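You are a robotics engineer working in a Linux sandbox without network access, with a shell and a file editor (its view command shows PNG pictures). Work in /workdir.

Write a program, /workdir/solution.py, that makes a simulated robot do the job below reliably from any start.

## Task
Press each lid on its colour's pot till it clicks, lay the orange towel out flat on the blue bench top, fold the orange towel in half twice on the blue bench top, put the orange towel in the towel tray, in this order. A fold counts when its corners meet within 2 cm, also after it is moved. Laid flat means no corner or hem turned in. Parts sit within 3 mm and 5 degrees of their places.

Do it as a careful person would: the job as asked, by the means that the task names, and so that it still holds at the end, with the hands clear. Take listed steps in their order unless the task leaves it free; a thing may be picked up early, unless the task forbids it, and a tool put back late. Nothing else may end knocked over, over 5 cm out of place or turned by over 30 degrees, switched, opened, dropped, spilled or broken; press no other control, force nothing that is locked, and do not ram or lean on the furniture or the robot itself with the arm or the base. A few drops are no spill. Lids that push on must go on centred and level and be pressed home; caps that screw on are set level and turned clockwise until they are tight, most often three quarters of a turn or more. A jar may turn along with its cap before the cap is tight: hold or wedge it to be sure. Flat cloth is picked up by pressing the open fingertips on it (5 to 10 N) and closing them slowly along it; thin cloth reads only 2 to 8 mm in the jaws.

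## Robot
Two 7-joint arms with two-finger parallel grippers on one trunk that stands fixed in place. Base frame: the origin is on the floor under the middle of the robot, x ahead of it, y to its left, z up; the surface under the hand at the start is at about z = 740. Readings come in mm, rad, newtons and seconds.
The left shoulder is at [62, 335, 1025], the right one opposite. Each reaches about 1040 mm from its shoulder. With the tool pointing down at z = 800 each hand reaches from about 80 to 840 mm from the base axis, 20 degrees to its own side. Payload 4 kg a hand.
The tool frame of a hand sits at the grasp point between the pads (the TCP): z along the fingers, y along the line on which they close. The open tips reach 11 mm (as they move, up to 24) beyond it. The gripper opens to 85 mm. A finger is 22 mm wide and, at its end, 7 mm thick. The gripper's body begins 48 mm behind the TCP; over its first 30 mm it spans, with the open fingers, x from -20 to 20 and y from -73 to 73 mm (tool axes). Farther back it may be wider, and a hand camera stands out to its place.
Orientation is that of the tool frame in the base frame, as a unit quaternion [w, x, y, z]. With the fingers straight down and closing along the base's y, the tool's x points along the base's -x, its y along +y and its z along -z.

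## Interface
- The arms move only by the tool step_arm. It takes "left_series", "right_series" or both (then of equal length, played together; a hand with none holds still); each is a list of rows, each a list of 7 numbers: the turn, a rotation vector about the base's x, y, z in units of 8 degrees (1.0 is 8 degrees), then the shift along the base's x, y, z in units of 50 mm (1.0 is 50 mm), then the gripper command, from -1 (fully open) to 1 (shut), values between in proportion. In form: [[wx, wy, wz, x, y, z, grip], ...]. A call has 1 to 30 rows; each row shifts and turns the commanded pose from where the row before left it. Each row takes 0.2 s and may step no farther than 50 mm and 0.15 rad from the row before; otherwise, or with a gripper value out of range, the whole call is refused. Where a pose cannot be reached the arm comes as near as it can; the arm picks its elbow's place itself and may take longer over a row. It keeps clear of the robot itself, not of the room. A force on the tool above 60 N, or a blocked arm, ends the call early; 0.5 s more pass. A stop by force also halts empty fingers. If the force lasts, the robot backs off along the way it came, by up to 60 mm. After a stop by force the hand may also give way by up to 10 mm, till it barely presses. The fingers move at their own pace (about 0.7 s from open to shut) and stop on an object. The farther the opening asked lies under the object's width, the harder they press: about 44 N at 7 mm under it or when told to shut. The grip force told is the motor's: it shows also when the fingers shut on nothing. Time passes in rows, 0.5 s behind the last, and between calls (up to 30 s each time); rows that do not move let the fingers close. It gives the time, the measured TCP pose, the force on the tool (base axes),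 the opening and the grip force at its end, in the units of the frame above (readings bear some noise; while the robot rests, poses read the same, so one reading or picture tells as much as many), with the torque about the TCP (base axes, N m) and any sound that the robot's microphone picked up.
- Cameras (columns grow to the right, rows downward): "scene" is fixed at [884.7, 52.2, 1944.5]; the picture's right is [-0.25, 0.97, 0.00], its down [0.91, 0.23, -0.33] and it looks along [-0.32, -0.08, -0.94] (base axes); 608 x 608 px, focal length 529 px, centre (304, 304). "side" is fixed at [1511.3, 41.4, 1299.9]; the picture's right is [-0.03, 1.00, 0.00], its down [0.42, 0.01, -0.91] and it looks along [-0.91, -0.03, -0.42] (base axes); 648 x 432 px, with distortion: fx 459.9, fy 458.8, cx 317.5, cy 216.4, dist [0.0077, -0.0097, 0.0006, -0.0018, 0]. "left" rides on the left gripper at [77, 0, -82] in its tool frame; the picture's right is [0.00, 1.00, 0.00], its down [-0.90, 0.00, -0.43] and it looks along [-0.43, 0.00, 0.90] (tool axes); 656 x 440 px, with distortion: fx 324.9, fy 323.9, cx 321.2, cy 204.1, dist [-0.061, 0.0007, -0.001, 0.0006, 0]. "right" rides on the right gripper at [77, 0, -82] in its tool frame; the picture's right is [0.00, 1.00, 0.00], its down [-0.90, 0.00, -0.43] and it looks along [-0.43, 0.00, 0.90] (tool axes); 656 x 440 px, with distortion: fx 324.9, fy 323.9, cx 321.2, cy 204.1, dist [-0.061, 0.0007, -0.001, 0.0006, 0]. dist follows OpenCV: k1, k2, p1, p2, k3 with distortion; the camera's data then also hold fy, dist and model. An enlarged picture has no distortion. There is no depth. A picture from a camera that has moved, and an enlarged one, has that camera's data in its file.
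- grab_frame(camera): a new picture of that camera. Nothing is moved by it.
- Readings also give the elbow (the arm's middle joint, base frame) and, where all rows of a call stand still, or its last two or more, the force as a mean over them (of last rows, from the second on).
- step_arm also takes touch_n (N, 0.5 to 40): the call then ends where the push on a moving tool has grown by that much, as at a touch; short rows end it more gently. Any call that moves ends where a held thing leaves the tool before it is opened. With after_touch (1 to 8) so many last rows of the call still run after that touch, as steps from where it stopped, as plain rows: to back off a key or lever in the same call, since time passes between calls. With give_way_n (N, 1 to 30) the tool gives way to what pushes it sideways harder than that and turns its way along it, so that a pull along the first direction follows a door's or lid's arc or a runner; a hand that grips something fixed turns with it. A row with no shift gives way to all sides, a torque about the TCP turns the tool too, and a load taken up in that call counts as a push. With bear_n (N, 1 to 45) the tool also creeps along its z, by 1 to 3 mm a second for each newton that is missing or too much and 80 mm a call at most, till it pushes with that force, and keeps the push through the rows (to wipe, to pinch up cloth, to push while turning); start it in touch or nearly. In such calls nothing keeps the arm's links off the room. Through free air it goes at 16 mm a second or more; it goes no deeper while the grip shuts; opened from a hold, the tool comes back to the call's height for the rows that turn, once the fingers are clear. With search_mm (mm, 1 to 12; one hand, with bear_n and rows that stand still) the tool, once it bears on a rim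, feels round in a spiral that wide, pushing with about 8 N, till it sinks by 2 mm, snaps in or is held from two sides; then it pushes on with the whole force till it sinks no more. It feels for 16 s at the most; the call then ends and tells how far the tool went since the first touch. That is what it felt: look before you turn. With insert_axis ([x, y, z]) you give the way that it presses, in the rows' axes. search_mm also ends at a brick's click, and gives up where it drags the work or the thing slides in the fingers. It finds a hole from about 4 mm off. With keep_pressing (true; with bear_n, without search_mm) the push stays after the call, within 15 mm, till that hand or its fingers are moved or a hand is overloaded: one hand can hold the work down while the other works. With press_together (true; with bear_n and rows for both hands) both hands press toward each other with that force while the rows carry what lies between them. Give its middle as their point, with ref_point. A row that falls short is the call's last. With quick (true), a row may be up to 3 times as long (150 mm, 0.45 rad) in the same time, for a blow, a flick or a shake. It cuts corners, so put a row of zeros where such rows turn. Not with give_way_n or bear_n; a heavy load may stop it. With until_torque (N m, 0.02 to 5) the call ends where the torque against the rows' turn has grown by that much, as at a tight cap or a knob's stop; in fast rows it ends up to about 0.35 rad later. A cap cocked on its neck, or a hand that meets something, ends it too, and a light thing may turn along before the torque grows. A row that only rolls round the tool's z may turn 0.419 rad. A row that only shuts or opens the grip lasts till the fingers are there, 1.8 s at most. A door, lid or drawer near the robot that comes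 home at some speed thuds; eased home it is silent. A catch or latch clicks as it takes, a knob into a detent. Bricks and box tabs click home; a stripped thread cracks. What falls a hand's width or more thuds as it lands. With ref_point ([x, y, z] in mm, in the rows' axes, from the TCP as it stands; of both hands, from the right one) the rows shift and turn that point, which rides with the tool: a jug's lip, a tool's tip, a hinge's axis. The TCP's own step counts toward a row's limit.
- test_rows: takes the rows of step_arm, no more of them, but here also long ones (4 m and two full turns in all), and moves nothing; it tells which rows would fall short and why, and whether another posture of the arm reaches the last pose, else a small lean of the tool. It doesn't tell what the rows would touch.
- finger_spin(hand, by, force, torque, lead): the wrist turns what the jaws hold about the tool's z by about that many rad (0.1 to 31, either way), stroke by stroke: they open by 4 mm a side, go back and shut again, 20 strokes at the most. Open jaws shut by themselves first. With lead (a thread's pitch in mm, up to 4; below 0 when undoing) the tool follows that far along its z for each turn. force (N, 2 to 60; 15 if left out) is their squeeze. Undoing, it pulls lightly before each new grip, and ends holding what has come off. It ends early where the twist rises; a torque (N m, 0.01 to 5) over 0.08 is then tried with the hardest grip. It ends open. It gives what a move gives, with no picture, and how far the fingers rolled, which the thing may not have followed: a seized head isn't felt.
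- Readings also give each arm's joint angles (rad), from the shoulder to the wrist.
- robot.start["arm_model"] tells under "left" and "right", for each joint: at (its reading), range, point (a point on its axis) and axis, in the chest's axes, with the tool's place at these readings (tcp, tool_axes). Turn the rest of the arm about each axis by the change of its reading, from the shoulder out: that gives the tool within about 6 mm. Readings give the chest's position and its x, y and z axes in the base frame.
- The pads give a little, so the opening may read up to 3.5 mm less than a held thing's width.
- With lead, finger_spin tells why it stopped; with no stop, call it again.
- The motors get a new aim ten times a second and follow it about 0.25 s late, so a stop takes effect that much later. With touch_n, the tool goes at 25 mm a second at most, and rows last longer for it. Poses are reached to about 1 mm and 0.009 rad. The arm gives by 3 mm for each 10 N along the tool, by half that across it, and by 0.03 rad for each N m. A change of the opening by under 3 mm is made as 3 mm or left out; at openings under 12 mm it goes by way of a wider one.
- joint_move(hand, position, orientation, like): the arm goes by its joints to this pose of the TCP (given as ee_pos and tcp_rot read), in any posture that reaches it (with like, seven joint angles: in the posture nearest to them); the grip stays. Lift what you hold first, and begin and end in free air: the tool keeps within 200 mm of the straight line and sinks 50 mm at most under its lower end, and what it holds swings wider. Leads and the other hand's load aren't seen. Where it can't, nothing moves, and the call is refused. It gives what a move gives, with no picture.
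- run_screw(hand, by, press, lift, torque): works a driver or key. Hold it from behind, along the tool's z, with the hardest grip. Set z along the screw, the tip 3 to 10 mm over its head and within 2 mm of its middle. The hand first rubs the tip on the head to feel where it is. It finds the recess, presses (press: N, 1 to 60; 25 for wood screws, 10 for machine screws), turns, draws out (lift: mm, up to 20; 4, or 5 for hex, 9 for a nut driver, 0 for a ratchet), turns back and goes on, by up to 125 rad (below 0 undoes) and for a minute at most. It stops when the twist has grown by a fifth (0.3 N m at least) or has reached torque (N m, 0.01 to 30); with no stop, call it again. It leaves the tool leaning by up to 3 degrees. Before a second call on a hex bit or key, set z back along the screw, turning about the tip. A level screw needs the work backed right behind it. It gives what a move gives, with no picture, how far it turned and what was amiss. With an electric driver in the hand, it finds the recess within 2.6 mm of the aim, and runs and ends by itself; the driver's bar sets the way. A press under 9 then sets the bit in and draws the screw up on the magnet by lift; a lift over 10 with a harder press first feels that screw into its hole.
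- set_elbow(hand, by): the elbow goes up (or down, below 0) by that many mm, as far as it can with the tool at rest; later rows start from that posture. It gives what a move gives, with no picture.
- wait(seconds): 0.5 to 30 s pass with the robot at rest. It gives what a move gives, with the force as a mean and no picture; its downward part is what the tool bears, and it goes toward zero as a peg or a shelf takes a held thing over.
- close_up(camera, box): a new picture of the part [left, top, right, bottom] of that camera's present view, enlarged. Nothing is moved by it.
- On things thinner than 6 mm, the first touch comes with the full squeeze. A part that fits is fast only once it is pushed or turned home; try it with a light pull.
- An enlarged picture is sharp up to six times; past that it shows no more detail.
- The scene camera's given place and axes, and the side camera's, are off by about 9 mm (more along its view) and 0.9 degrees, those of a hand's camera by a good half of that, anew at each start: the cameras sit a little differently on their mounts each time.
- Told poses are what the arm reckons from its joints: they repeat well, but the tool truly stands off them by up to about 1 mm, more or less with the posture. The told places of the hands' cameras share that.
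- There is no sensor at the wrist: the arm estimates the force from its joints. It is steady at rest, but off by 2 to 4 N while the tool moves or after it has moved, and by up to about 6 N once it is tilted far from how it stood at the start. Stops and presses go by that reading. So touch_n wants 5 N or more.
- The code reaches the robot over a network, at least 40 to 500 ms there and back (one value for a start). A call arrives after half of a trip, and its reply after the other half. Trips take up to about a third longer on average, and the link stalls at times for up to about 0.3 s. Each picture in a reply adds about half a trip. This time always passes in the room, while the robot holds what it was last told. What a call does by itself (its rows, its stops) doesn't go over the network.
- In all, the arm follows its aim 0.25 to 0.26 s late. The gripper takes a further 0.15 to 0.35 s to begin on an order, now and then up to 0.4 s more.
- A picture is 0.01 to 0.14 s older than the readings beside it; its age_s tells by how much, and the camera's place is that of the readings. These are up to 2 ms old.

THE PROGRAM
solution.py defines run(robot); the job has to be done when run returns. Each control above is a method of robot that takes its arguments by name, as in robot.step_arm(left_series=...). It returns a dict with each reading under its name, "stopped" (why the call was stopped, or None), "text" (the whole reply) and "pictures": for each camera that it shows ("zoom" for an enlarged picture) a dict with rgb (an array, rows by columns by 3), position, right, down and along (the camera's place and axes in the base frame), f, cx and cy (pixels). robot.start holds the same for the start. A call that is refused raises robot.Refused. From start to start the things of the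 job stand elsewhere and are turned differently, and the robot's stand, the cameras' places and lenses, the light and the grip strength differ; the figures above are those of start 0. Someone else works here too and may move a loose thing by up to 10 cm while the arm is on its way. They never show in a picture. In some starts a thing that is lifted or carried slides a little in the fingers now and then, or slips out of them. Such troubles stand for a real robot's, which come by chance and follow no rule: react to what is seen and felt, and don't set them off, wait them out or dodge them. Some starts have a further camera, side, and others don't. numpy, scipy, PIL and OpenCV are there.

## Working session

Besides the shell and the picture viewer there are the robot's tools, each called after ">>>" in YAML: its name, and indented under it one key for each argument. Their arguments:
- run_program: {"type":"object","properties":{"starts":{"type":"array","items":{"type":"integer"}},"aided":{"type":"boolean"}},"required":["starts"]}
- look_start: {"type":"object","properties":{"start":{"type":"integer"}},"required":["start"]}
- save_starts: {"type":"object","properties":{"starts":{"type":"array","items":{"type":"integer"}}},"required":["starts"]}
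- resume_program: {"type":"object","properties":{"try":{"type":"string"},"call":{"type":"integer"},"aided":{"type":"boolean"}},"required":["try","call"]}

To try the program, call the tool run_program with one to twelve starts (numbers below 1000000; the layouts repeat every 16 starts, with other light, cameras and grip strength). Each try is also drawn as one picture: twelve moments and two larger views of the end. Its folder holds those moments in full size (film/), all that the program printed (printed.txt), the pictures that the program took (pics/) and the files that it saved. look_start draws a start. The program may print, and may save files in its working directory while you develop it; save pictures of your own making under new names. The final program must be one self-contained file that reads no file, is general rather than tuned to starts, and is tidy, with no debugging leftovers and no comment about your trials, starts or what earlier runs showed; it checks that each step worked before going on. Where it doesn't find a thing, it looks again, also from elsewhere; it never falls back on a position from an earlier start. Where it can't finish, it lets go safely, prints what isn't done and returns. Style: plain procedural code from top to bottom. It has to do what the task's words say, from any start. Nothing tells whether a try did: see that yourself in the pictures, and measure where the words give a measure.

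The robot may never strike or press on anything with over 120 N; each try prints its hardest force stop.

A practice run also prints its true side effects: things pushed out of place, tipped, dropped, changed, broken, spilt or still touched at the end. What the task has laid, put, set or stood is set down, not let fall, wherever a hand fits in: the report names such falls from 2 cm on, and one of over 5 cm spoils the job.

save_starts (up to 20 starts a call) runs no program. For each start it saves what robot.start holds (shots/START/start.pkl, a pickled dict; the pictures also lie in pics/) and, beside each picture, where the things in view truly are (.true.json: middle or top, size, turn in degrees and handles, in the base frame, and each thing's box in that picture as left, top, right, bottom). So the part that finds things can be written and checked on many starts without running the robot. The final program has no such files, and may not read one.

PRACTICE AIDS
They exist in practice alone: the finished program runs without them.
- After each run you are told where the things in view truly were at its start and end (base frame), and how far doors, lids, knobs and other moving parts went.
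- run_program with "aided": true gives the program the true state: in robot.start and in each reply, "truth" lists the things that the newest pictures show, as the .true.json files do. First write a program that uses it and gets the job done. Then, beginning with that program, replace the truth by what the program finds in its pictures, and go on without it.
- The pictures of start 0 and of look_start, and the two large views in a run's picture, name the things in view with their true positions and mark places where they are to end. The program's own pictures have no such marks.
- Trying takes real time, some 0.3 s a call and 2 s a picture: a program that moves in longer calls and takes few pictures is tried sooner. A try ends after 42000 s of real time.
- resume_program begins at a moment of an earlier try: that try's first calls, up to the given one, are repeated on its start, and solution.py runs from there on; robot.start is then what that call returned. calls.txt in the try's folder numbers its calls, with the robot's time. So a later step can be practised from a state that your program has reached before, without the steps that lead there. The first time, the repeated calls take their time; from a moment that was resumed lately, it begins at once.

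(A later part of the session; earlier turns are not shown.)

```bash
cd /workdir; cat src/20_seeing.py src/30_lids.py src/35_bench.py
```

```text
# ---------------------------------------------------------------- seeing

def view_pose(hand, target, distance, turn=0.0):
    """The pose whose camera looks at a point from that distance, as steeply as the arm's reach lets it."""
    outward = bearing(hand, target)
    for extra in range(0, 60, 3):
        lean = 23 * heading(outward + turn) + extra * heading(outward)
        at = pose((0, 0), 0, outward + 180 + turn, OPEN, lean)
        at[:3] = target - tool_axes(at) @ (CAMERA_PLACE + distance * SIGHT_LINE)
        if within_reach(hand, at):
            break
    return at


def snap(hand):
    """A picture from the hand's camera, with the camera's place and axes put right."""
    move({hand: aim[hand]})
    picture = state["robot"].grab_frame(camera=hand)["pictures"][hand]
    tool = measured_axes(hand)
    told_axes = np.column_stack([picture["right"], picture["down"], picture["along"]])
    smooth = cv2.GaussianBlur(picture["rgb"], (0, 0), 0.8).astype(np.float32) / 255
    return {
        "hand": hand, "tool": tool, "rgb": smooth, "hsv": cv2.cvtColor(smooth, cv2.COLOR_RGB2HSV),
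        "place": np.array(picture["position"]) + tool @ mount[hand][:3],
        "axes": Rotation.from_rotvec(tool @ mount[hand][3:]).as_matrix() @ told_axes,
        "lens": np.array([[picture["f"], 0, picture["cx"]],
                          [0, picture.get("fy", picture["f"]), picture["cy"]], [0, 0, 1]], float),
        "distortion": np.array(picture.get("dist", np.zeros(5)), float)}


def look(hand, place, z, distance, turn=0.0):
    travel(hand, view_pose(hand, np.array([place[0], place[1], z]), distance, turn))
    return snap(hand)


def on_level(view, pixels, z):
    """Where the rays through these pixels meet the level z."""
    flat = cv2.undistortPoints(np.reshape(pixels, (-1, 1, 2)).astype(float), view["lens"], view["distortion"])
    rays = np.column_stack([flat[:, 0], np.ones(len(flat))]) @ view["axes"].T
    return view["place"][:2] + rays[:, :2] * (z - view["place"][2]) / np.minimum(rays[:, 2:], -0.05)


def to_pixels(view, points):
    local = (np.reshape(points, (-1, 3)) - view["place"]) @ view["axes"]
    flat = local[:, :2] / np.maximum(local[:, 2:], 1.0)
    square = np.minimum((flat ** 2).sum(1, keepdims=True), 3.0)
    k1, k2, p1, p2, k3 = view["distortion"]
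    bent = flat * (1 + square * (k1 + square * (k2 + square * k3)) + 2 * flat @ [[p2], [p1]]) + square * [p2, p1]
    return bent * np.diag(view["lens"])[:2] + view["lens"][:2, 2]


def sample(view, image, points):
    """The values of an image of this view at some points of the room."""
    columns, rows = np.round(to_pixels(view, points)).astype(int).T
    return image[rows.clip(0, image.shape[0] - 1), columns.clip(0, image.shape[1] - 1)]


def outlines(mask, least_area):
    found = cv2.findContours(mask.astype(np.uint8), cv2.RETR_EXTERNAL, cv2.CHAIN_APPROX_NONE)[0]
    return [outline[:, 0] for outline in found if cv2.contourArea(outline) > least_area]


def tinted(hsv, hue, spread, least_saturation):
    return (np.abs(wrap(hsv[..., 0] - hue)) < spread) & (hsv[..., 1] > least_saturation) & (hsv[..., 2] > 0.1)


def fit_circle(points):
    """Centre, radius and scatter of the circle through some points."""
    middle = points.mean(0)
    offsets = points - middle
    terms = np.column_stack([2 * offsets, np.ones(len(points))])
    centre = middle + np.linalg.lstsq(terms, (offsets ** 2).sum(1), rcond=None)[0][:2]
    radii = np.linalg.norm(points - centre, axis=1)
    return centre, radii.mean(), radii.std()


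# ---------------------------------------------------------------- pots and lids

PAINTS = {"red": (1, 10, 0.42), "yellow": (50, 12, 0.55), "green": (110, 30, 0.35), "purple": (270, 28, 0.35)}
POT_TOP, PAINT_RADIUS = BENCH + 46, 17.9
LID_MIDDLE, LID_RADIUS = BENCH + 9, 24.5
LID_SINK = 6.2   # a lid that has come down this far from its pot's top sits over the rim all round
POT_SIDE_SPOTS = [(480, -420), (720, -420), (420, -620), (650, -620), (450, -220), (720, -220)]


def discs(view, colour, z, radius, tolerance):
    """Centres of the round patches of a colour that would have about that radius at the level z."""
    mask = tinted(view["hsv"], *PAINTS[colour]).astype(np.uint8)
    centres = []
    for outline in outlines(cv2.morphologyEx(mask, cv2.MORPH_OPEN, np.ones((3, 3))), 120):
        centre, size, scatter = fit_circle(on_level(view, outline, z))
        if abs(size / radius - 1) < tolerance and scatter < 0.055 * radius:
            centres.append(centre)
    return centres


def ring(place, radius, z):
    return [np.append(place + radius * heading(angle), z) for angle in range(0, 360, 15)]


def open_pots(view, colour):
    """Centres of the patches of paint of a colour; the white rim round them tells them from lids."""
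    def saturation(centre, radius):
        return np.median(sample(view, view["hsv"][..., 1], ring(centre, radius, POT_TOP)))

    return [centre for centre in discs(view, colour, POT_TOP, PAINT_RADIUS, 0.13)
            if saturation(centre, PAINT_RADIUS + 3) < 0.62 * saturation(centre, 5)]


def lid_at(view, colour, place):
    """Whether a lid's colour shows all round a place on the bench."""
    return sample(view, tinted(view["hsv"], *PAINTS[colour][:2], 0.2), ring(place, 17, BENCH + 12)).mean() > 0.8


def nearest(places, to, within):
    close = [place for place in places if length(place - to) < within]
    return min(close, key=lambda place: length(place - to)) if close else None


def note_lids(view):
    """Remembers the lids that lie on the bench in this view; gives those seen."""
    seen = {}
    for colour in PAINTS:
        for centre in discs(view, colour, LID_MIDDLE, LID_RADIUS + 0.7, 0.09):
            if all(length(centre - pot) > 45 for pot in state["pots"].values()):
                seen[colour] = centre
    state["lids"].update(seen)
    return seen


def find_pots():
    pots = state["pots"]
    for turn in (0, 70, -70):
        for spot in POT_SIDE_SPOTS:
            view = look("right", spot, POT_TOP, 420, turn)
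            for colour in PAINTS:
                for centre in open_pots(view, colour):
                    pots.setdefault(colour, centre)
            if len(pots) == len(PAINTS):
                return
    raise Trouble("not all pots were found")


def calibrate(hand, viewpoints):
    """Finds how a hand's camera sits on its mount by looking at the open pots from several sides.

    The right hand also measures where the pots stand; the left one takes their places as given.
    """
    colours = list(PAINTS)
    pots = np.array([state["pots"][colour] for colour in colours])
    sightings = []
    for count, (offset, distance, turn) in enumerate(viewpoints, 1):
        view = look(hand, pots.mean(0) + offset, POT_TOP, distance, turn)
        for index, colour in enumerate(colours):
            centre = nearest(open_pots(view, colour), pots[index], 35)
            if centre is not None:
                sightings.append((index, view, np.append(centre, POT_TOP) - view["place"]))
        if count >= 5 and len(sightings) >= 16:
            break
    if len(sightings) < 6:
        raise Trouble(f"the {hand} camera does not see the pots")

    def misfit(guess):
        misses = [guess[:3] / 20, guess[3:6] * 40, guess[6:] * (0.001 if hand == "right" else 10)]
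        for index, view, ray in sightings:
            place = view["place"] + view["tool"] @ guess[:3]
            ray = Rotation.from_rotvec(view["tool"] @ guess[3:6]).apply(ray)
            hit = place + ray * (POT_TOP - place[2]) / ray[2]
            misses.append(hit[:2] - pots[index] - guess[6:].reshape(-1, 2)[index])
        return np.concatenate(misses)

    best = least_squares(misfit, np.zeros(6 + pots.size), x_scale="jac", loss="soft_l1").x
    note('calib', hand, len(sightings), np.round(best[:3], 1), np.round(np.degrees(best[3:6]), 2), 'rms', misfit(best)[14:].std().round(2), np.round(pots + best[6:].reshape(-1, 2), 1).tolist())  #dev
    mount[hand] = best[:6]
    state["pots"] = dict(zip(colours, pots + best[6:].reshape(-1, 2)))


def survey():
    state.update(pots={}, lids={})
    find_pots()
    calibrate("right", [((0, -70), 190, -90), ((0, 40), 260, -80), ((0, 0), 380, 0), ((0, -40), 230, 90),
                        ((0, 70), 190, 80), ((70, 0), 220, 40), ((-70, 0), 220, -40)])
    for spot in POT_SIDE_SPOTS[:2]:
        note_lids(look("right", spot, BENCH, 430))
    park("right")
    move({"right": shifted(aim["right"], [-100, -60, 0])})
    calibrate("left", [((0, 0), 330, 0), ((0, 20), 230, -50), ((0, 0), 280, 60), ((-40, 30), 200, 10),
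                       ((60, 30), 260, -20), ((0, 60), 300, 30), ((-60, 0), 320, -60)])
    park("left")


def find_lid(colour):
    """Looks round until the lid is seen on the bench: where it lay last, then all over this side."""
    spots = [state["lids"].pop(colour)] if colour in state["lids"] else []
    for turn in (0, 70, -70):
        for spot in spots + POT_SIDE_SPOTS:
            if colour in note_lids(look("right", spot, BENCH, 430, turn)):
                return
    raise Trouble(f"the {colour} lid was not found")


def lid_grip(colour):
    """The pose that takes a lid by its rim with the most room for the fingers.

    A far lid is reached by leaning about the closing line, which keeps it level between the pads.
    """
    lid = state["lids"][colour]
    pots = np.array(list(state["pots"].values()))
    middle, along = pots.mean(0), np.linalg.svd(pots - pots.mean(0))[2][0]
    rack = [(middle + along * way, 32, 42) for way in np.arange(-140, 141, 20)]
    others = [(place, LID_RADIUS, 42) for name, place in state["lids"].items() if name != colour]
    obstacles = rack + others + [(pot, LID_RADIUS + 8, 68) for pot in pots]
    choices = []
    for turn in range(-90, 91, 10):
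        yaw = bearing("right", lid) + 180 + turn
        closing, across = heading(yaw + 90), heading(yaw + 180)
        room = min(length(np.maximum(np.abs([(place - lid) @ closing, (place - lid) @ across]) - [span, 11], 0))
                   - radius for place, radius, span in obstacles)
        for lean in range(0, 46, 3):
            at = pose(lid, BENCH + 2.5 + 11 * np.sin(np.radians(lean)), yaw, 64, lean * across)
            at[:3] -= tool_axes(at)[:, 2] * tip_reach(2 * LID_RADIUS)
            if within_reach("right", at) and within_reach("right", shifted(at, [0, 0, 90])):
                choices.append((min(room, 15) - 0.3 * lean - 0.02 * abs(turn), at))
                break
    if not choices:
        raise Trouble(f"the {colour} lid is out of reach")
    return max(choices, key=lambda choice: choice[0])[1]


def holds_lid():
    return abs(reading("right", "gripper_width") - 2 * LID_RADIUS + 1) < 4


def pick_lid(colour):
    """Takes a lid off the bench; gives the pose it was taken in, or None."""
    if colour not in state["lids"]:
        find_lid(colour)
    for _ in range(4):
        expected = state["lids"][colour]
        travel("right", shifted(lid_grip(colour), [0, 0, 90], OPEN))
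        if colour not in note_lids(snap("right")):
            if not any(colour in note_lids(look("right", expected, BENCH, 240, turn)) for turn in (60, -60)):
                find_lid(colour)
        if length(state["lids"][colour] - expected) > 15:
            continue
        grip = lid_grip(colour)
        note('lid', colour, np.round(state['lids'][colour], 1), np.round(grip, 1))  #dev
        travel("right", shifted(grip, [0, 0, 24]), height=grip[2] + 70)
        if lid_at(snap("right"), colour, state["lids"][colour]):
            break
    else:
        return None
    move({"right": grip}, step=5, touch_n=7)
    if reading("right", "ee_pos")[2] < grip[2] + 4:
        set_opening(["right"], 0)
        if holds_lid():
            return grip
        set_opening(["right"], grip[6])
    move({"right": shifted(aim["right"], [0, 0, 90])})
    return None


def heard_click():
    return any("heard" in line and ("snap" in line or "click" in line) for line in state["told"].splitlines())


def bring_lid(colour, grip):
    """Carries the held lid over its pot; gives the pose that has it level with the pot's top, or None."""
    lid, pot = state["lids"][colour], state["pots"][colour]
    turn = wrap(bearing("right", pot) - bearing("right", lid))
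    spin = Rotation.from_euler("z", turn, degrees=True).as_matrix()[:2, :2]
    seat = pose(pot + spin @ (grip[:2] - lid), grip[2] + POT_TOP - BENCH, grip[5] + turn, 0, spin @ grip[3:5])
    lifted = shifted(aim["right"], [0, 0, POT_TOP - BENCH + 12])
    if not (move({"right": lifted}, {"right": shifted(seat, [*(45 * heading(seat[5])), 14])}, step=30) and holds_lid()):
        return None
    seen = nearest(open_pots(snap("right"), colour), pot, 120)
    note('pot', colour, np.round(pot, 1), seen)  #dev
    if seen is not None and length(seen - pot) > 3:
        seat = shifted(seat, seen - pot)
        state["pots"][colour] = seen
    seat = shifted(seat, inject(colour))  #dev
    arrived = move({"right": shifted(seat, [0, 0, 12])}, {"right": shifted(seat, [0, 0, 3])}, step=15)
    return seat if arrived and holds_lid() else None


def seat_lid(seat):
    """Lowers the lid onto its pot, and feels round on the rim if need be; tells whether it sank over the rim."""
    move({"right": shifted(seat, [0, 0, -12])}, step=2, touch_n=6)
    if aim["right"][2] > seat[2] - LID_SINK and not heard_click():
        move({"right": aim["right"], "rows": 2}, bear_n=10, search_mm=4, insert_axis=[0, 0, -1])
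    note('seated', round(seat[2] - aim['right'][2], 1), np.round(aim['right'][:2] - seat[:2], 1))  #dev
    return heard_click() or aim["right"][2] < seat[2] - LID_SINK


def put_lid_back(grip):
    above, near, down = ({"right": shifted(grip, [0, 0, rise], 0)} for rise in (POT_TOP - BENCH + 16, 18, -3))
    move({"right": shifted(aim["right"], [0, 0, 20])}, above, near, step=25)
    move(down, step=3, touch_n=6)


def press_lid_home(colour):
    """Presses the middle of a seated lid with the shut fingertips, harder and harder; tells whether it clicked."""
    pot = state["pots"][colour]
    on_top = pose(pot, POT_TOP + 5 + tip_reach(0), bearing("right", pot) + 180, 0)
    if not travel("right", shifted(on_top, [0, 0, 30]), height=on_top[2] + 30):
        return False
    set_opening(["right"], 0)
    move({"right": shifted(on_top, [0, 0, 8])}, step=15)
    move({"right": shifted(on_top, [0, 0, -3])}, step=3, touch_n=6)
    for _ in range(10):
        if heard_click() or reading("right", "ft_force")[2] > 47:
            break
        if not move({"right": shifted(aim["right"], [0, 0, -3])}, step=1.5):
            break
    clicked = heard_click()
    move({"right": shifted(on_top, [0, 0, 60])})
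    return clicked


def cap_pot(colour):
    """Puts a lid on its pot and presses it till it clicks; a lid that does not seat is set down and taken afresh."""
    for _ in range(6):
        grip = pick_lid(colour)
        if grip is None:
            continue
        seat = bring_lid(colour, grip)
        seated = seat is not None and seat_lid(seat)
        clicked = seated and heard_click()
        if not seated and holds_lid():
            put_lid_back(grip)
        set_opening(["right"], grip[6])
        move({"right": shifted(aim["right"], [0, 0, 45 if seated else 90])})
        if seated and (clicked or press_lid_home(colour) or press_lid_home(colour)):
            del state["lids"][colour]
            return
    raise Trouble(f"the {colour} lid did not click onto its pot")


def cap_pots():
    survey()
    for colour in PAINTS:
        cap_pot(colour)
    park("right")
def inject(colour):  #dev
    if not state.get('inject') or colour in state.setdefault('injected', []): return [0, 0]  #dev
    state['injected'].append(colour); way = state['inject'] * heading(np.random.default_rng().uniform(0, 360)); note('inject', np.round(way, 1)); return way  #dev


# ---------------------------------------------------------------- the free strip of bench

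TRAY_RIM, TRAY_HALF = BENCH + 35, np.array([150.0, 120.0])
RACK_HALF = np.array([152.0, 30.0])
PLAN_ORIGIN, PLAN_SHAPE = np.array([150, -650]), (900, 1400)


def disc_kernel(radius):
    return cv2.getStructuringElement(cv2.MORPH_ELLIPSE, (2 * radius + 1, 2 * radius + 1))


def look_down(hand, place, distance):
    """A view from straight above a place, its long side along x and the fingers out of the way."""
    park(OTHER[hand])
    target = place + [0, SIDE[hand] * distance / 10]
    return look(hand, target, BENCH, distance, -SIDE[hand] * 90 - bearing(hand, target))


def redrawn(view, z):
    """The level z of a view as seen from above at 1 mm a cell, rows along x and columns along y."""
    rows, columns = (size // 5 for size in PLAN_SHAPE)
    cells = np.stack(np.mgrid[:rows, :columns], -1) * 5 + 2 + PLAN_ORIGIN
    pixels = to_pixels(view, np.dstack([cells, np.full((rows, columns), z)])).reshape(rows, columns, 2)
    return cv2.remap(view["rgb"], cv2.resize(pixels.astype(np.float32), PLAN_SHAPE[::-1]), None, cv2.INTER_LINEAR)


def largest_outline(mask, least_area):
    """The places round the largest patch of a redrawn view."""
    return max(outlines(mask, least_area), key=cv2.contourArea, default=np.zeros((0, 2)))[:, ::-1] + 1.0 * PLAN_ORIGIN


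def box_round(points):
    """Centre, long axis (pointing ahead) and sizes of the smallest rectangle round some points."""
    centre, sizes, angle = cv2.minAreaRect(points.astype(np.float32))
    return np.array(centre), heading(wrap(angle + 90 * (sizes[0] < sizes[1]), 180)), np.sort(sizes)[::-1]


def tones(rgb):
    """How much bluer and how much lighter than the bench each cell is."""
    red, green, blue = np.moveaxis(np.log(rgb + 0.02), -1, 0)
    lit = rgb.max(-1) > 0.2
    bench = lit & (np.abs(blue - red - np.percentile((blue - red)[lit], 75)) < 0.08)
    return blue - red - np.median((blue - red)[bench]), green - np.median(green[bench])


def find_tray(spots):
    """Looks down on these spots till it has the white tray squarely below the camera."""
    for distance in (520, 440):
        for spot in spots:
            for _ in range(3):
                blueness, lightness = tones(redrawn(look_down("left", spot, distance), TRAY_RIM))
                white = (np.abs(blueness + 0.39) < 0.31) & (lightness > np.maximum(-0.05, 0.2 + blueness))
                outline = largest_outline(cv2.morphologyEx(white.astype(np.uint8), cv2.MORPH_OPEN, disc_kernel(1)), 15000)
                if len(outline) == 0:
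                    break
                centre, along, sizes = box_round(outline)
                note('tray', np.round(centre), round(angle_of(along)), np.round(sizes))  #dev
                if length(centre - spot) < 100 and np.abs(sizes - 2 * TRAY_HALF).max() < 14:
                    state["tray"] = (centre, along, TRAY_HALF)
                    return
                spot = centre
    raise Trouble("the tray was not found")


def find_near_edge():
    """Where the blue of the bench begins, coming from the robot."""
    for back in (60, 140, 0):
        spot = np.array([state["rack"][0][0] - back, state["middle"]])
        blueness, lightness = tones(redrawn(look_down("left", spot, 480), BENCH))
        column = int(spot[1] - PLAN_ORIGIN[1])
        blue = ((np.abs(blueness) < 0.14) & (lightness > -0.5))[:, column - 150:column + 50].mean(1) > 0.6
        first = np.argmax(np.convolve(blue, np.ones(12), "valid") == 12)
        if 0 < first < state["rack"][0][0] - RACK_HALF[0] - PLAN_ORIGIN[0] + 10:
            return float(PLAN_ORIGIN[0] + first)
    raise Trouble("the bench's edge was not found")


def tray_spots():
    return [state["rack"][0] + offset for offset in ((70, 660), (70, 900), (300, 660), (70, 420), (300, 900))]


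def find_free_strip():
    """Finds the strip between the pots' rack and the tray, and the bench's near edge."""
    pots = np.array(list(state["pots"].values()))
    state["rack"] = (pots.mean(0), np.linalg.svd(pots - pots.mean(0))[2][0], RACK_HALF)
    find_tray(tray_spots())
    bounds = [centre[1] + way * (half @ np.abs(along[::-1]))
              for (centre, along, half), way in ((state["rack"], 1), (state["tray"], -1))]
    state["middle"] = np.mean(bounds)
    state["near"] = find_near_edge()
    note('strip', state['near'], np.round(bounds))  #dev


def strip_place(depth, aside=0.0):
    """A place on the free strip, that far in from the near edge."""
    return np.array([state["near"] + depth, state["middle"] + aside])


def outside(box, place):
    """How far a place is outside the rack or the tray; below 0 inside."""
    centre, along, half_sizes = state[box]
    beyond = np.abs([(place - centre) @ along, (place - centre) @ left_of(along)]) - half_sizes
    return length(np.maximum(beyond, 0)) + min(beyond.max(), 0)


def room_at(place):
    """How far a place is from the rack, the tray's walls and the near edge."""
    return min(place[0] - state["near"] + 12, outside("rack", place), abs(outside("tray", place) + 3) - 3)
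```

```bash
cd /workdir; cat dev/common.py dev/exp18.py dev/exp19.py dev/expA.py; cat dev/zs.py; ls runs | tail -30
```

```text
def truth(name):
    for t in state['reply'].get('truth',[]):
        if t['name']==name: return t
def own(): return np.array(truth('orange towel')['own_corners'])
def dev_zone():
    import os,json,glob
    n=int(os.getcwd().split('start')[-1]); state['n']=n; T={}
    for f in sorted(glob.glob(f'/workdir/shots/{n%16}/pics/*.true.json')):
        d=json.load(open(f)); T.update({t['name']:t for t in (d if isinstance(d,list) else d['things'])})
    b=T['blue bench top']['top']; t=T['tray']; a=np.radians(t['yaw'])
    edge=t['top'][1]-120*abs(np.sin(a))-150*abs(np.cos(a))
    state['near']=b[0]-359; state['middle']=(edge+b[1]-270)/2; state['T']=T; state['rack']=(np.array([state['near']+199,b[1]-300]),heading(0),np.array([152,30]))
    state['tray']=(np.array(t['top'][:2]),heading(wrap(t['yaw']+90,180)),np.array([150,120])); state['twist']={h:180 for h in HANDS}; state['deadline']=1e9
def dev_start(robot,resume=False):
    import pickle
    robot = Trace(robot); globals()['note'] = robot.note
    if resume:
        state.update(robot=robot,reply=robot.start,told='')
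        for h in HANDS:
            aim[h]=pose((0,0),0,bearing(h,reading(h,'ee_pos'))+180,0 if thickness(h)<12 else thickness(h)); adopt_measured_pose(h)
    else: take_over(robot)
    dev_zone(); M=pickle.load(open('/workdir/dev/mounts.pkl','rb'))
    if state['n'] in M: mount.update(M[state['n']])
    else: survey()
def rel(tag,mid=None,line=None):
    if mid is None: mid,_,line=held_line()
    o=own(); a=heading(line); note('REL',tag,[(round((p[:2]-mid)@a),round((p[:2]-mid)@left_of(a)),round(p[2]-740)) for p in o],'most',round(max(length(p-q) for p in o for q in o)),'flat',round(max(length((p-q)[:2]) for p in o for q in o)),'top',truth('orange towel')['top_z'],[(thickness(h),float(reading(h,'grasp_force')),float(reading(h,'ft_force')[2])) for h in HANDS])
def pics():
    for h in HANDS: state['robot'].grab_frame(camera=h)
    side_view()
def slant_pose(hand,target,distance,extra,turn=0):
    out=bearing(hand,target)+turn; at=pose((0,0),0,out+180,OPEN,(23+extra)*heading(out))
    at[:3]=target-tool_axes(at)@(CAMERA_PLACE+distance*SIGHT_LINE); return at
def zoom(hand,target,half=55):
    v=snap(hand); c=to_pixels(v,target)[0]; c=np.clip(c,[half*1.5,half],[655-half*1.5,439-half])
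    state['robot'].close_up(camera=hand,box=[int(c[0]-half*1.5),int(c[1]-half),int(c[0]+half*1.5),int(c[1]+half)])
def moved(tag,o0):
    note('MOVED',tag,np.round(own()-o0).astype(int).tolist(),'top',truth('orange towel')['top_z'],[(thickness(h),float(reading(h,'grasp_force'))) for h in HANDS],np.round(fingertips('right'),1))
def side_zoom(target,half=45):
    if 'side' not in state['cams']: return
    p=state['cams']['side']; d=np.array(target)-p['position']; z=d@np.array(p['along'])
    c=np.array([p['cx']+p['f']*(d@np.array(p['right']))/z,p['cy']+p['f']*(d@np.array(p['down']))/z])
    state['robot'].close_up(camera='side',box=[int(c[0]-half*1.5),int(c[1]-half),int(c[0]+half*1.5),int(c[1]+half)])
def cams(robot):
    state['cams']={}
    for c in ('side','scene'):
        try: state['cams'][c]=state['robot'].grab_frame(camera=c)['pictures'][c]
        except state['robot'].Refused: pass
_report=report
def report(tag):
    _report(tag); o=own().mean(0); side_zoom([560,o[1]-60,790])
    if tag in('laid','released'): state['robot'].grab_frame(camera='right')
def run(robot):
    dev_start(robot,True); state['near']=321.; state['middle']=-86.5; cams(robot)
    plan=plan_of(snap('left'))
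    try:
        plan=fold_again(plan); note('STAGE fold2'); put_in_tray(plan); note('STAGE tray')
    except Lost: note('LOST')
def log(tag,sgn):
    o=own(); f=fingertips('right'); idx=[3,0,1,2] if sgn<0 else [2,1,0,3]
    note('LOG',tag,'h',round(f[2]-740),'y',round(f[1]),'trail',[round(-sgn*(o[i][1]-f[1])) for i in idx],'z',[round(o[i][2]-740) for i in idx],'x',[round(o[i][0]) for i in idx],'most',round(max(length(p-q) for p in o for q in o)))
def go(tag,span,sgn,stations,step=20):
    for y,h in stations:
        carry(both_holding(np.array([465.,y]),h,span,0),step=step); log(tag,sgn)
def run(robot):
    dev_start(robot,True); state['near']=321.; state['middle']=-86.5
    o0=own(); line=heading(0); hem=np.array([359.4,-88.])
    pinch(grips_from_hem(hem,line,3),10); moved('eased',o0); span=held_line()[1]
    hoist(np.array([465.,130.]),150,span,0); log('hang',-1)
    go('V1',span,-1,[(130,132),(85,120),(39,107),(-11,87),(-56,28),(-96,20),(-180,20),(-220,7)])
    state['robot'].grab_frame(camera='right')
    carry(both_holding(np.array([465.,-200]),150,span,0),step=30); log('hang',1)
    go('V4',span,1,[(-200,132),(-109,107),(-59,87),(-14,28),(26,20)])
    carry(both_holding(np.array([465.,60]),152,span,0),both_holding(np.array([465.,150]),150,span,0),{'rows':3},step=30); log('hang',-1)
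    go('V2',span,-1,[(20,116),(-60,100),(-130,60),(-200,20)])
    carry(both_holding(np.array([465.,-160]),152,span,0),both_holding(np.array([465.,120]),150,span,0),{'rows':3},step=36); log('hang',-1)
    carry(both_holding(np.array([465.,30]),122,span,0),both_holding(np.array([465.,-50]),60,span,0),both_holding(np.array([465.,-110]),20,span,0),step=49); log('V5',-1)
TOWEL_TIME = 170
def run(robot):
    robot = Trace(robot); globals()['note'] = robot.note
    take_over(robot); raise_elbow('right'); note('elbow',reading('right','elbow')); state['inject'] = 1.8
    for step in (cap_pots, see_to_towel):
        try: step(); print('done', step.__name__)
        except Trouble as t: print('TROUBLE', t); park('right')
    for hand in HANDS: park(hand)
"""zs.py RUN pattern cols width: sheet of a try's pictures"""
import sys,glob,cv2,numpy as np
fs=sorted(glob.glob(f'/workdir/runs/{sys.argv[1]}/pics/*{sys.argv[2]}*.png')); cols=int(sys.argv[3]); W=int(sys.argv[4])
if len(sys.argv)>5: fs=eval('fs['+sys.argv[5]+']')
ims=[]
for f in fs:
    im=cv2.imread(f); H=int(W*0.67); im=cv2.resize(im,(W,H),interpolation=cv2.INTER_AREA); cv2.putText(im,f.split('/')[-1],(4,16),0,.5,(0,255,255),2); ims.append(im)
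while len(ims)%cols: ims.append(ims[0]*0)
cv2.imwrite('/workdir/v/a.png',np.vstack([np.hstack(ims[i:i+cols]) for i in range(0,len(ims),cols)])); print(len(fs))
029_start1
030_start1
031_start1
032_start1
033_start1
034_start1
035_start1
036_start1
037_start1
038_start100
038_start101
038_start102
038_start103
038_start105
038_start106
038_start107
038_start108
038_start109
038_start110
038_start97
038_start99
039_start105
040_start105
041_start105
042_start105
043_start105
044_start105
045_start105
046_start105
047_start105
```

```bash
cd /workdir; grep -h "REPORT\|shape\|pinched\|hem \|STAGE" runs/046_start105/trace.txt | cut -c1-260; echo; grep -h "LOG\|MOVED" runs/047_start105/trace.txt | cut -c1-220; ls runs/046_start105/pics
```

```text
## shape [464. -88.] -90 [292.1 208. ] [3.4 0.4] [1.5 0.2 3.  6.5] 1.3
## hem [359.3614706  -87.92173149] 2
## pinched right [372. -88.] w 2.9 g 31.7 lean 10 twist -180
## pinched left [558. -88.] w 3.6 g 31.9 lean 0 twist 0
## REPORT overview hems 287 281 sides 8 3 diag 289 279 top 751.0 open 0.5 [[360, -234, 1], [363, 53, 1], [361, 55, 3], [359, -226, 3]]
## shape [465. -89.] 90 [287.6 207.7] [8.1 2.2] [1.6 3.7 2.5 1.5] 1.4
## hem [359.39411693 -88.90235212] 4
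## pinched right [374. -89.] w 3.6 g 32.1 lean 10 twist 180
## pinched left [558. -90.] w 3.6 g 31.6 lean 0 twist 0
## REPORT hanging hems 14 23 sides 15 6 diag 19 19 top 907.0 open 0.08 [[361, 124, 17], [367, 136, 19], [370, 141, 19], [371, 120, 28]]
## REPORT laid hems 5 26 sides 19 4 diag 7 23 top 777.0 open 0.24 [[360, 21, 4], [364, 24, 4], [364, 27, 6], [357, 2, 3]]
## REPORT released hems 5 27 sides 20 5 diag 7 23 top 761.0 open 0.26 [[360, 19, 4], [365, 21, 4], [364, 25, 6], [357, -1, 3]]
## REPORT overview hems 5 27 sides 20 5 diag 7 23 top 761.0 open 0.26 [[360, 19, 4], [365, 21, 4], [364, 25, 6], [357, -1, 3]]
## STAGE fold2
## shape [466. -53.] 0 [209.3 147.3] [9.1 3.2] [2.2 6.4 1.1 2.4] 1.5
## pinched right [ 376. -116.] w 4.0 g 31.4 lean 10 twist -180
## pinched left [ 560. -116.] w 3.6 g 31.7 lean 0 twist 0
## REPORT hanging hems 7 15 sides 16 7 diag 9 14 top 943.0 open 0.07 [[488, 439, 55], [495, 441, 56], [493, 443, 62], [499, 429, 62]]
## REPORT laid hems 8 32 sides 28 4 diag 7 32 top 777.0 open 0.24 [[490, 407, 22], [497, 411, 21], [496, 410, 25], [495, 380, 15]]
## REPORT released hems 7 32 sides 28 4 diag 8 31 top 763.0 open 0.26 [[490, 405, 20], [496, 409, 19], [496, 409, 23], [495, 378, 15]]
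## REPORT overview hems 7 32 sides 28 4 diag 8 31 top 763.0 open 0.26 [[490, 405, 20], [496, 409, 19], [496, 409, 23], [495, 378, 15]]
## shape [590. 325.] -5 [213.2 147.8] [8.5 0.7] [1.  3.5 2.2 1.1] 1.6
## STAGE tray

## MOVED eased [[-1, 15, 0], [8, -5, 0], [2, -16, 0], [0, 15, 0]] top 767.0 [(4.7, 7.2), (2.5, 31.3)] [375.9 -88.2 751.9]
## LOG hang h 152 y 130 trail [-2, -94, 12, 2] z [27, 1, 1, 17] x [376, 427, 447, 367] most 114
## LOG V1 h 134 y 130 trail [-12, -97, 12, 1] z [9, 1, 1, 1] x [379, 426, 447, 367] most 114
## LOG V1 h 122 y 84 trail [27, -54, 58, 46] z [9, 1, 1, 1] x [378, 427, 447, 362] most 119
## LOG V1 h 108 y 39 trail [25, -10, 103, 73] z [9, 1, 1, 1] x [361, 427, 447, 363] most 116
## LOG V1 h 89 y -12 trail [60, 33, 153, 93] z [11, 1, 1, 1] x [358, 424, 451, 358] most 132
## LOG V1 h 30 y -56 trail [95, 72, 189, 131] z [13, 1, 1, 4] x [358, 422, 460, 363] most 139
## LOG V1 h 22 y -95 trail [97, 76, 191, 132] z [13, 1, 1, 8] x [361, 424, 462, 362] most 138
## LOG V1 h 22 y -180 trail [99, 78, 192, 132] z [12, 1, 1, 9] x [362, 425, 463, 362] most 138
## LOG V1 h 10 y -221 trail [100, 79, 194, 133] z [12, 1, 1, 10] x [360, 424, 461, 361] most 138
## LOG hang h 154 y -200 trail [11, -70, 52, 11] z [20, 1, 1, 33] x [369, 473, 439, 365] most 139
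## LOG V4 h 134 y -199 trail [6, -71, 53, 6] z [1, 1, 1, 13] x [371, 472, 438, 369] most 129
## LOG V4 h 108 y -109 trail [52, 18, 147, 53] z [1, 1, 1, 1] x [360, 471, 440, 373] most 133
## LOG V4 h 89 y -59 trail [75, 43, 175, 79] z [1, 1, 1, 1] x [360, 472, 446, 364] most 135
## LOG V4 h 30 y -14 trail [114, 80, 202, 123] z [1, 1, 1, 1] x [361, 473, 450, 362] most 125
## LOG V4 h 21 y 26 trail [118, 85, 204, 127] z [1, 1, 1, 1] x [361, 474, 451, 362] most 124
## LOG hang h 152 y 150 trail [-6, -108, 16, -7] z [27, 1, 1, 17] x [374, 461, 472, 363] most 142
## LOG V2 h 118 y 22 trail [31, -8, 136, 62] z [10, 1, 1, 1] x [360, 465, 467, 363] most 150
## LOG V2 h 101 y -60 trail [48, 14, 153, 80] z [11, 1, 1, 1] x [360, 467, 462, 360] most 147
## LOG V2 h 62 y -130 trail [84, 57, 180, 116] z [12, 1, 1, 1] x [360, 464, 469, 362] most 146
## LOG V2 h 23 y -200 trail [99, 76, 196, 132] z [12, 1, 1, 9] x [363, 463, 472, 363] most 146
## LOG hang h 151 y 120 trail [-6, -102, 25, -7] z [26, 1, 1, 16] x [375, 479, 473, 364] most 150
## LOG V5 h 22 y -109 trail [96, 71, 194, 130] z [11, 1, 1, 9] x [361, 467, 479, 361] most 154
288_left.json
288_left.png
289_side.json
289_side.png
290_scene.json
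290_scene.png
292_left.json
292_left.png
296_right.json
296_right.png
298_left.json
298_left.png
300_right.json
300_right.png
314_left.json
314_left.png
315_zoom.json
315_zoom.png
320_right.json
320_right.png
322_left.json
322_left.png
324_right.json
324_right.png
333_zoom.json
333_zoom.png
337_zoom.json
337_zoom.png
338_right.json
338_right.png
340_zoom.json
340_zoom.png
341_right.json
341_right.png
345_left.json
345_left.png
346_zoom.json
346_zoom.png
349_left.json
349_left.png
354_right.json
354_right.png
356_left.json
356_left.png
362_zoom.json
362_zoom.png
365_zoom.json
365_zoom.png
366_right.json
366_right.png
369_zoom.json
369_zoom.png
370_right.json
370_right.png
375_left.json
375_left.png
376_zoom.json
376_zoom.png
```

```bash
cd /workdir; for r in 038_start103 038_start105 038_start100 038_start106 038_start110 037_start1; do echo == $r; grep -h "REPORT\|STAGE\|pinched" runs/$r/trace.txt | tail -22 | cut -c1-230; done
```

```text
== 038_start103
## pinched right [ 556. -157.] w 2.5 g 22.3 lean 4 twist 180
## REPORT hanging hems 289 295 sides 17 7 diag 295 289 top 987.0 open 0.07 [[233, -174, 30], [234, 115, 28], [235, 121, 31], [217, -173, 26]]
## REPORT laid hems 295 298 sides 3 5 diag 300 293 top 762.0 open 0.49 [[358, -175, 1], [361, 120, 1], [362, 125, 2], [356, -173, 2]]
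## REPORT released hems 295 298 sides 3 5 diag 300 293 top 751.0 open 0.5 [[360, -175, 1], [363, 120, 1], [364, 125, 2], [358, -173, 3]]
## REPORT overview hems 295 298 sides 3 5 diag 300 293 top 751.0 open 0.5 [[360, -175, 1], [363, 120, 1], [364, 125, 2], [358, -173, 3]]
## STAGE fold1
## pinched left [554. -29.] w 2.5 g 22.3 lean 0 twist 0
## pinched right [381. -27.] w 2.5 g 22.0 lean 12 twist -180
## pinched left [554. -29.] w 3.1 g 22.1 lean 0 twist 0
## pinched right [381. -27.] w 4.0 g 21.9 lean 12 twist 180
## REPORT hanging hems 2 18 sides 13 10 diag 13 13 top 920.0 open 0.07 [[370, 164, 30], [368, 165, 31], [362, 170, 38], [368, 153, 37]]
## REPORT laid hems 6 19 sides 15 5 diag 7 21 top 789.0 open 0.23 [[366, 62, 2], [366, 68, 3], [361, 66, 4], [363, 47, 1]]
## REPORT released hems 6 19 sides 15 6 diag 7 21 top 767.0 open 0.27 [[366, 62, 2], [366, 68, 3], [360, 66, 4], [363, 47, 1]]
## REPORT overview hems 6 19 sides 15 6 diag 7 21 top 767.0 open 0.27 [[366, 62, 2], [366, 68, 3], [360, 66, 4], [363, 47, 1]]
## STAGE fold2
## pinched left [557. -72.] w 3.1 g 16.1 lean 0 twist 0
## pinched right [384. -77.] w 2.8 g 2.2 lean 12 twist 180
## REPORT overview hems 6 11 sides 14 15 diag 10 20 top 762.0 open 0.27 [[371, 69, 3], [374, 74, 3], [363, 64, 5], [368, 55, 1]]
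## REPORT overview hems 6 11 sides 14 15 diag 10 20 top 762.0 open 0.27 [[371, 69, 3], [374, 74, 3], [363, 64, 5], [368, 55, 1]]
## REPORT overview hems 6 11 sides 14 15 diag 10 20 top 762.0 open 0.27 [[371, 69, 3], [374, 74, 3], [363, 64, 5], [368, 55, 1]]
## REPORT overview hems 6 11 sides 14 15 diag 10 20 top 762.0 open 0.27 [[371, 69, 3], [374, 74, 3], [363, 64, 5], [368, 55, 1]]
## REPORT overview hems 6 11 sides 14 15 diag 10 20 top 762.0 open 0.27 [[371, 69, 3], [374, 74, 3], [363, 64, 5], [368, 55, 1]]
== 038_start105
## REPORT overview hems 92 194 sides 158 81 diag 66 248 top 799.0 open 0.29 [[634, -37, 1], [691, -107, 18], [699, -28, 1], [551, 97, 1]]
## pinched right [553.  86.] w 2.9 g 3.7 lean 0 twist -164
## pinched left [589. -45.] w 2.9 g 31.7 lean 0 twist 133
## pinched left [ 540. -120.] w 2.9 g 3.3 lean 0 twist -178
## REPORT laid hems 290 272 sides 403 399 diag 494 485 top 767.0 open 0.89 [[663, -224, 5], [660, 66, 1], [261, 63, 0], [261, -209, -9]]
## REPORT overview hems 291 279 sides 347 359 diag 460 447 top 749.0 open 0.79 [[662, -224, 5], [657, 67, 1], [311, 56, -93], [327, -222, -85]]
## REPORT overview hems 285 291 sides 435 435 diag 523 520 top 751.0 open 1.0 [[776, -231, 4], [775, 54, 1], [340, 58, 1], [341, -233, 1]]
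## STAGE flat
## pinched left [554.  37.] w 2.9 g 7.3 lean 4 twist -180
## pinched right [ 553. -217.] w 2.5 g 31.7 lean 4 twist 180
## REPORT hanging hems 288 286 sides 13 8 diag 295 279 top 985.0 open 0.07 [[233, -233, 27], [232, 55, 27], [228, 62, 28], [225, -224, 31]]
## REPORT laid hems 294 292 sides 8 6 diag 300 286 top 760.0 open 0.49 [[360, -238, 1], [358, 56, 1], [358, 62, 3], [358, -230, 3]]
## REPORT released hems 294 292 sides 8 6 diag 300 286 top 752.0 open 0.5 [[364, -238, 1], [362, 56, 1], [361, 62, 3], [362, -230, 3]]
## REPORT overview hems 294 292 sides 8 6 diag 300 286 top 752.0 open 0.5 [[364, -238, 1], [362, 56, 1], [361, 62, 3], [362, -230, 3]]
## STAGE fold1
## pinched left [551. -87.] w 4.0 g 32.2 lean 0 twist 0
## pinched right [378. -88.] w 2.9 g 5.5 lean 12 twist -180
## pinched left [551. -87.] w 4.0 g 31.7 lean 0 twist 0
## pinched right [378. -88.] w 2.9 g 31.7 lean 12 twist -180
## REPORT overview hems 292 250 sides 7 41 diag 257 285 top 759.0 open 0.5 [[353, -218, 1], [372, 73, 1], [349, 39, 1], [352, -211, 3]]
## REPORT overview hems 292 250 sides 7 41 diag 257 285 top 759.0 open 0.5 [[353, -218, 1], [372, 73, 1], [349, 39, 1], [352, -211, 3]]
== 038_start100
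## REPORT overview hems 88 176 sides 165 127 diag 107 248 top 799.0 open 0.28 [[570, -38, 1], [593, -122, 16], [676, -27, 1], [590, 126, 1]]
## pinched right [585. 118.] w 2.3 g 21.2 lean 0 twist -165
## REPORT overview hems 69 50 sides 213 96 diag 165 145 top 790.0 open 0.24 [[416, 29, 1], [441, -35, 1], [473, -125, 12], [484, -172, 24]]
## pinched left [486.  16.] w 2.3 g 21.9 lean 0 twist 10
## pinched right [511.  18.] w 0.0 g 17.5 lean 0 twist -51
## pinched right [514.  14.] w 0.0 g 17.7 lean 0 twist -49
## pinched right [466.  35.] w 2.0 g 22.3 lean 0 twist -142
## REPORT overview hems 139 59 sides 248 370 diag 275 360 top 785.0 open 0.51 [[598, 63, 2], [498, 160, 1], [548, -207, 2], [602, -185, 8]]
== 038_start106
## pinched right [ 642. -198.] w 3.6 g 34.7 lean 18 twist 173
## REPORT laid hems 198 292 sides 359 358 diag 455 406 top 771.0 open 0.8 [[328, 19, 4], [320, -178, 18], [658, -294, 1], [686, -3, 1]]
## REPORT overview hems 273 290 sides 339 346 diag 450 436 top 750.0 open 0.71 [[364, 31, -120], [341, -240, -140], [653, -292, 1], [679, -3, 1]]
## REPORT overview hems 294 291 sides 433 431 diag 521 523 top 750.0 open 0.98 [[392, 52, 1], [392, -242, 2], [823, -240, 1], [825, 51, 1]]
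## STAGE flat
## pinched left [612.  37.] w 2.4 g 34.6 lean 4 twist 180
## pinched right [ 611. -217.] w 2.8 g 5.1 lean 4 twist 180
## REPORT hanging hems 287 288 sides 9 27 diag 293 282 top 984.0 open 0.09 [[248, 51, 30], [239, -236, 30], [265, -242, 29], [254, 46, 35]]
## REPORT laid hems 293 296 sides 3 4 diag 295 294 top 759.0 open 0.49 [[401, 49, 8], [401, -244, 9], [404, -246, 9], [403, 50, 6]]
## REPORT released hems 293 296 sides 4 3 diag 295 294 top 752.0 open 0.51 [[402, 48, 8], [406, -245, 9], [408, -247, 9], [405, 49, 6]]
## REPORT overview hems 293 296 sides 4 3 diag 295 294 top 752.0 open 0.51 [[402, 48, 8], [406, -245, 9], [408, -247, 9], [405, 49, 6]]
## STAGE fold1
## pinched left [596. -94.] w 4.8 g 6.8 lean 0 twist 0
## pinched right [423. -96.] w 2.4 g 34.8 lean 12 twist 180
## pinched left [596. -94.] w 5.2 g 5.5 lean 0 twist 0
## pinched right [423. -96.] w 4.4 g 3.9 lean 12 twist 180
## REPORT hanging hems 40 36 sides 39 20 diag 44 49 top 920.0 open 0.06 [[393, 130, 49], [405, 95, 34], [414, 105, 19], [420, 140, 23]]
## REPORT laid hems 9 18 sides 38 28 diag 33 33 top 790.0 open 0.23 [[391, -18, 3], [400, -17, 3], [409, 9, 1], [415, 8, 18]]
## REPORT released hems 9 17 sides 38 28 diag 33 32 top 768.0 open 0.28 [[391, -21, 4], [400, -20, 3], [409, 6, 1], [415, 5, 17]]
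## REPORT overview hems 9 17 sides 38 28 diag 33 32 top 768.0 open 0.28 [[391, -21, 4], [400, -20, 3], [409, 6, 1], [415, 5, 17]]
## STAGE fold2
## REPORT overview hems 9 17 sides 38 28 diag 33 32 top 768.0 open 0.28 [[391, -21, 4], [400, -20, 3], [409, 6, 1], [415, 5, 17]]
== 038_start110
## pinched left [ 486. -119.] w 2.5 g 31.3 lean 0 twist -178
## REPORT laid hems 293 292 sides 395 394 diag 493 489 top 771.0 open 0.91 [[210, 26, 1], [210, -267, 4], [604, -271, 1], [605, 21, 2]]
## REPORT overview hems 291 292 sides 351 342 diag 457 449 top 747.0 open 0.76 [[262, 23, -106], [270, -268, -106], [595, -271, 1], [596, 21, 2]]
## REPORT overview hems 295 287 sides 435 434 diag 524 522 top 748.0 open 0.99 [[309, 31, 4], [305, -264, 2], [739, -269, 1], [744, 18, 2]]
## STAGE flat
## pinched left [530.   6.] w 2.5 g 30.6 lean 4 twist -180
## pinched right [ 526. -248.] w 2.5 g 30.7 lean 4 twist 180
## REPORT hanging hems 293 291 sides 18 5 diag 298 286 top 983.0 open 0.08 [[220, 27, 27], [216, -266, 28], [216, -271, 30], [236, 19, 27]]
## REPORT laid hems 296 296 sides 8 10 diag 302 290 top 759.0 open 0.5 [[357, 28, 5], [357, -268, 3], [365, -274, 1], [361, 22, 1]]
## REPORT released hems 295 295 sides 8 9 diag 301 290 top 756.0 open 0.51 [[376, 35, 5], [360, -260, 3], [367, -266, 1], [380, 29, 1]]
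## REPORT overview hems 295 295 sides 8 9 diag 301 290 top 756.0 open 0.51 [[376, 35, 5], [360, -260, 3], [367, -266, 1], [380, 29, 1]]
## STAGE fold1
## pinched left [ 559. -126.] w 3.9 g 31.0 lean 0 twist 0
## pinched right [ 387. -116.] w 2.5 g 31.2 lean 12 twist -180
## pinched left [ 559. -126.] w 4.8 g 8.0 lean 0 twist 0
## pinched right [ 387. -116.] w 3.6 g 30.6 lean 12 twist 180
## REPORT hanging hems 20 5 sides 44 26 diag 45 24 top 919.0 open 0.07 [[358, 88, 51], [371, 86, 36], [384, 83, 14], [386, 87, 17]]
## REPORT laid hems 14 4 sides 42 29 diag 39 32 top 789.0 open 0.23 [[354, -53, 7], [366, -49, 1], [377, -22, 1], [380, -20, 2]]
## REPORT released hems 14 2 sides 42 30 diag 40 31 top 766.0 open 0.28 [[356, -55, 7], [368, -51, 1], [380, -24, 1], [382, -23, 2]]
## REPORT overview hems 14 2 sides 42 30 diag 40 31 top 766.0 open 0.28 [[356, -55, 7], [368, -51, 1], [380, -24, 1], [382, -23, 2]]
## STAGE fold2
## REPORT overview hems 14 2 sides 42 30 diag 40 31 top 766.0 open 0.28 [[356, -55, 7], [368, -51, 1], [380, -24, 1], [382, -23, 2]]
== 037_start1
## REPORT overview hems 22 9 sides 13 14 diag 18 16 top 766.0 open 0.26 [[626, 18, 2], [627, 1, 16], [635, 2, 4], [627, 5, 1]]
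## REPORT hanging hems 29 3 sides 11 23 diag 11 23 top 943.0 open 0.07 [[643, 494, 50], [635, 468, 59], [646, 484, 47], [648, 484, 49]]
## REPORT laid hems 40 12 sides 3 30 diag 11 40 top 773.0 open 0.25 [[652, 482, 7], [625, 453, 6], [642, 478, 5], [654, 481, 5]]
## REPORT overview hems 30 12 sides 6 29 diag 14 34 top 764.0 open 0.27 [[653, 465, 6], [626, 451, 6], [643, 475, 5], [654, 471, 5]]
```

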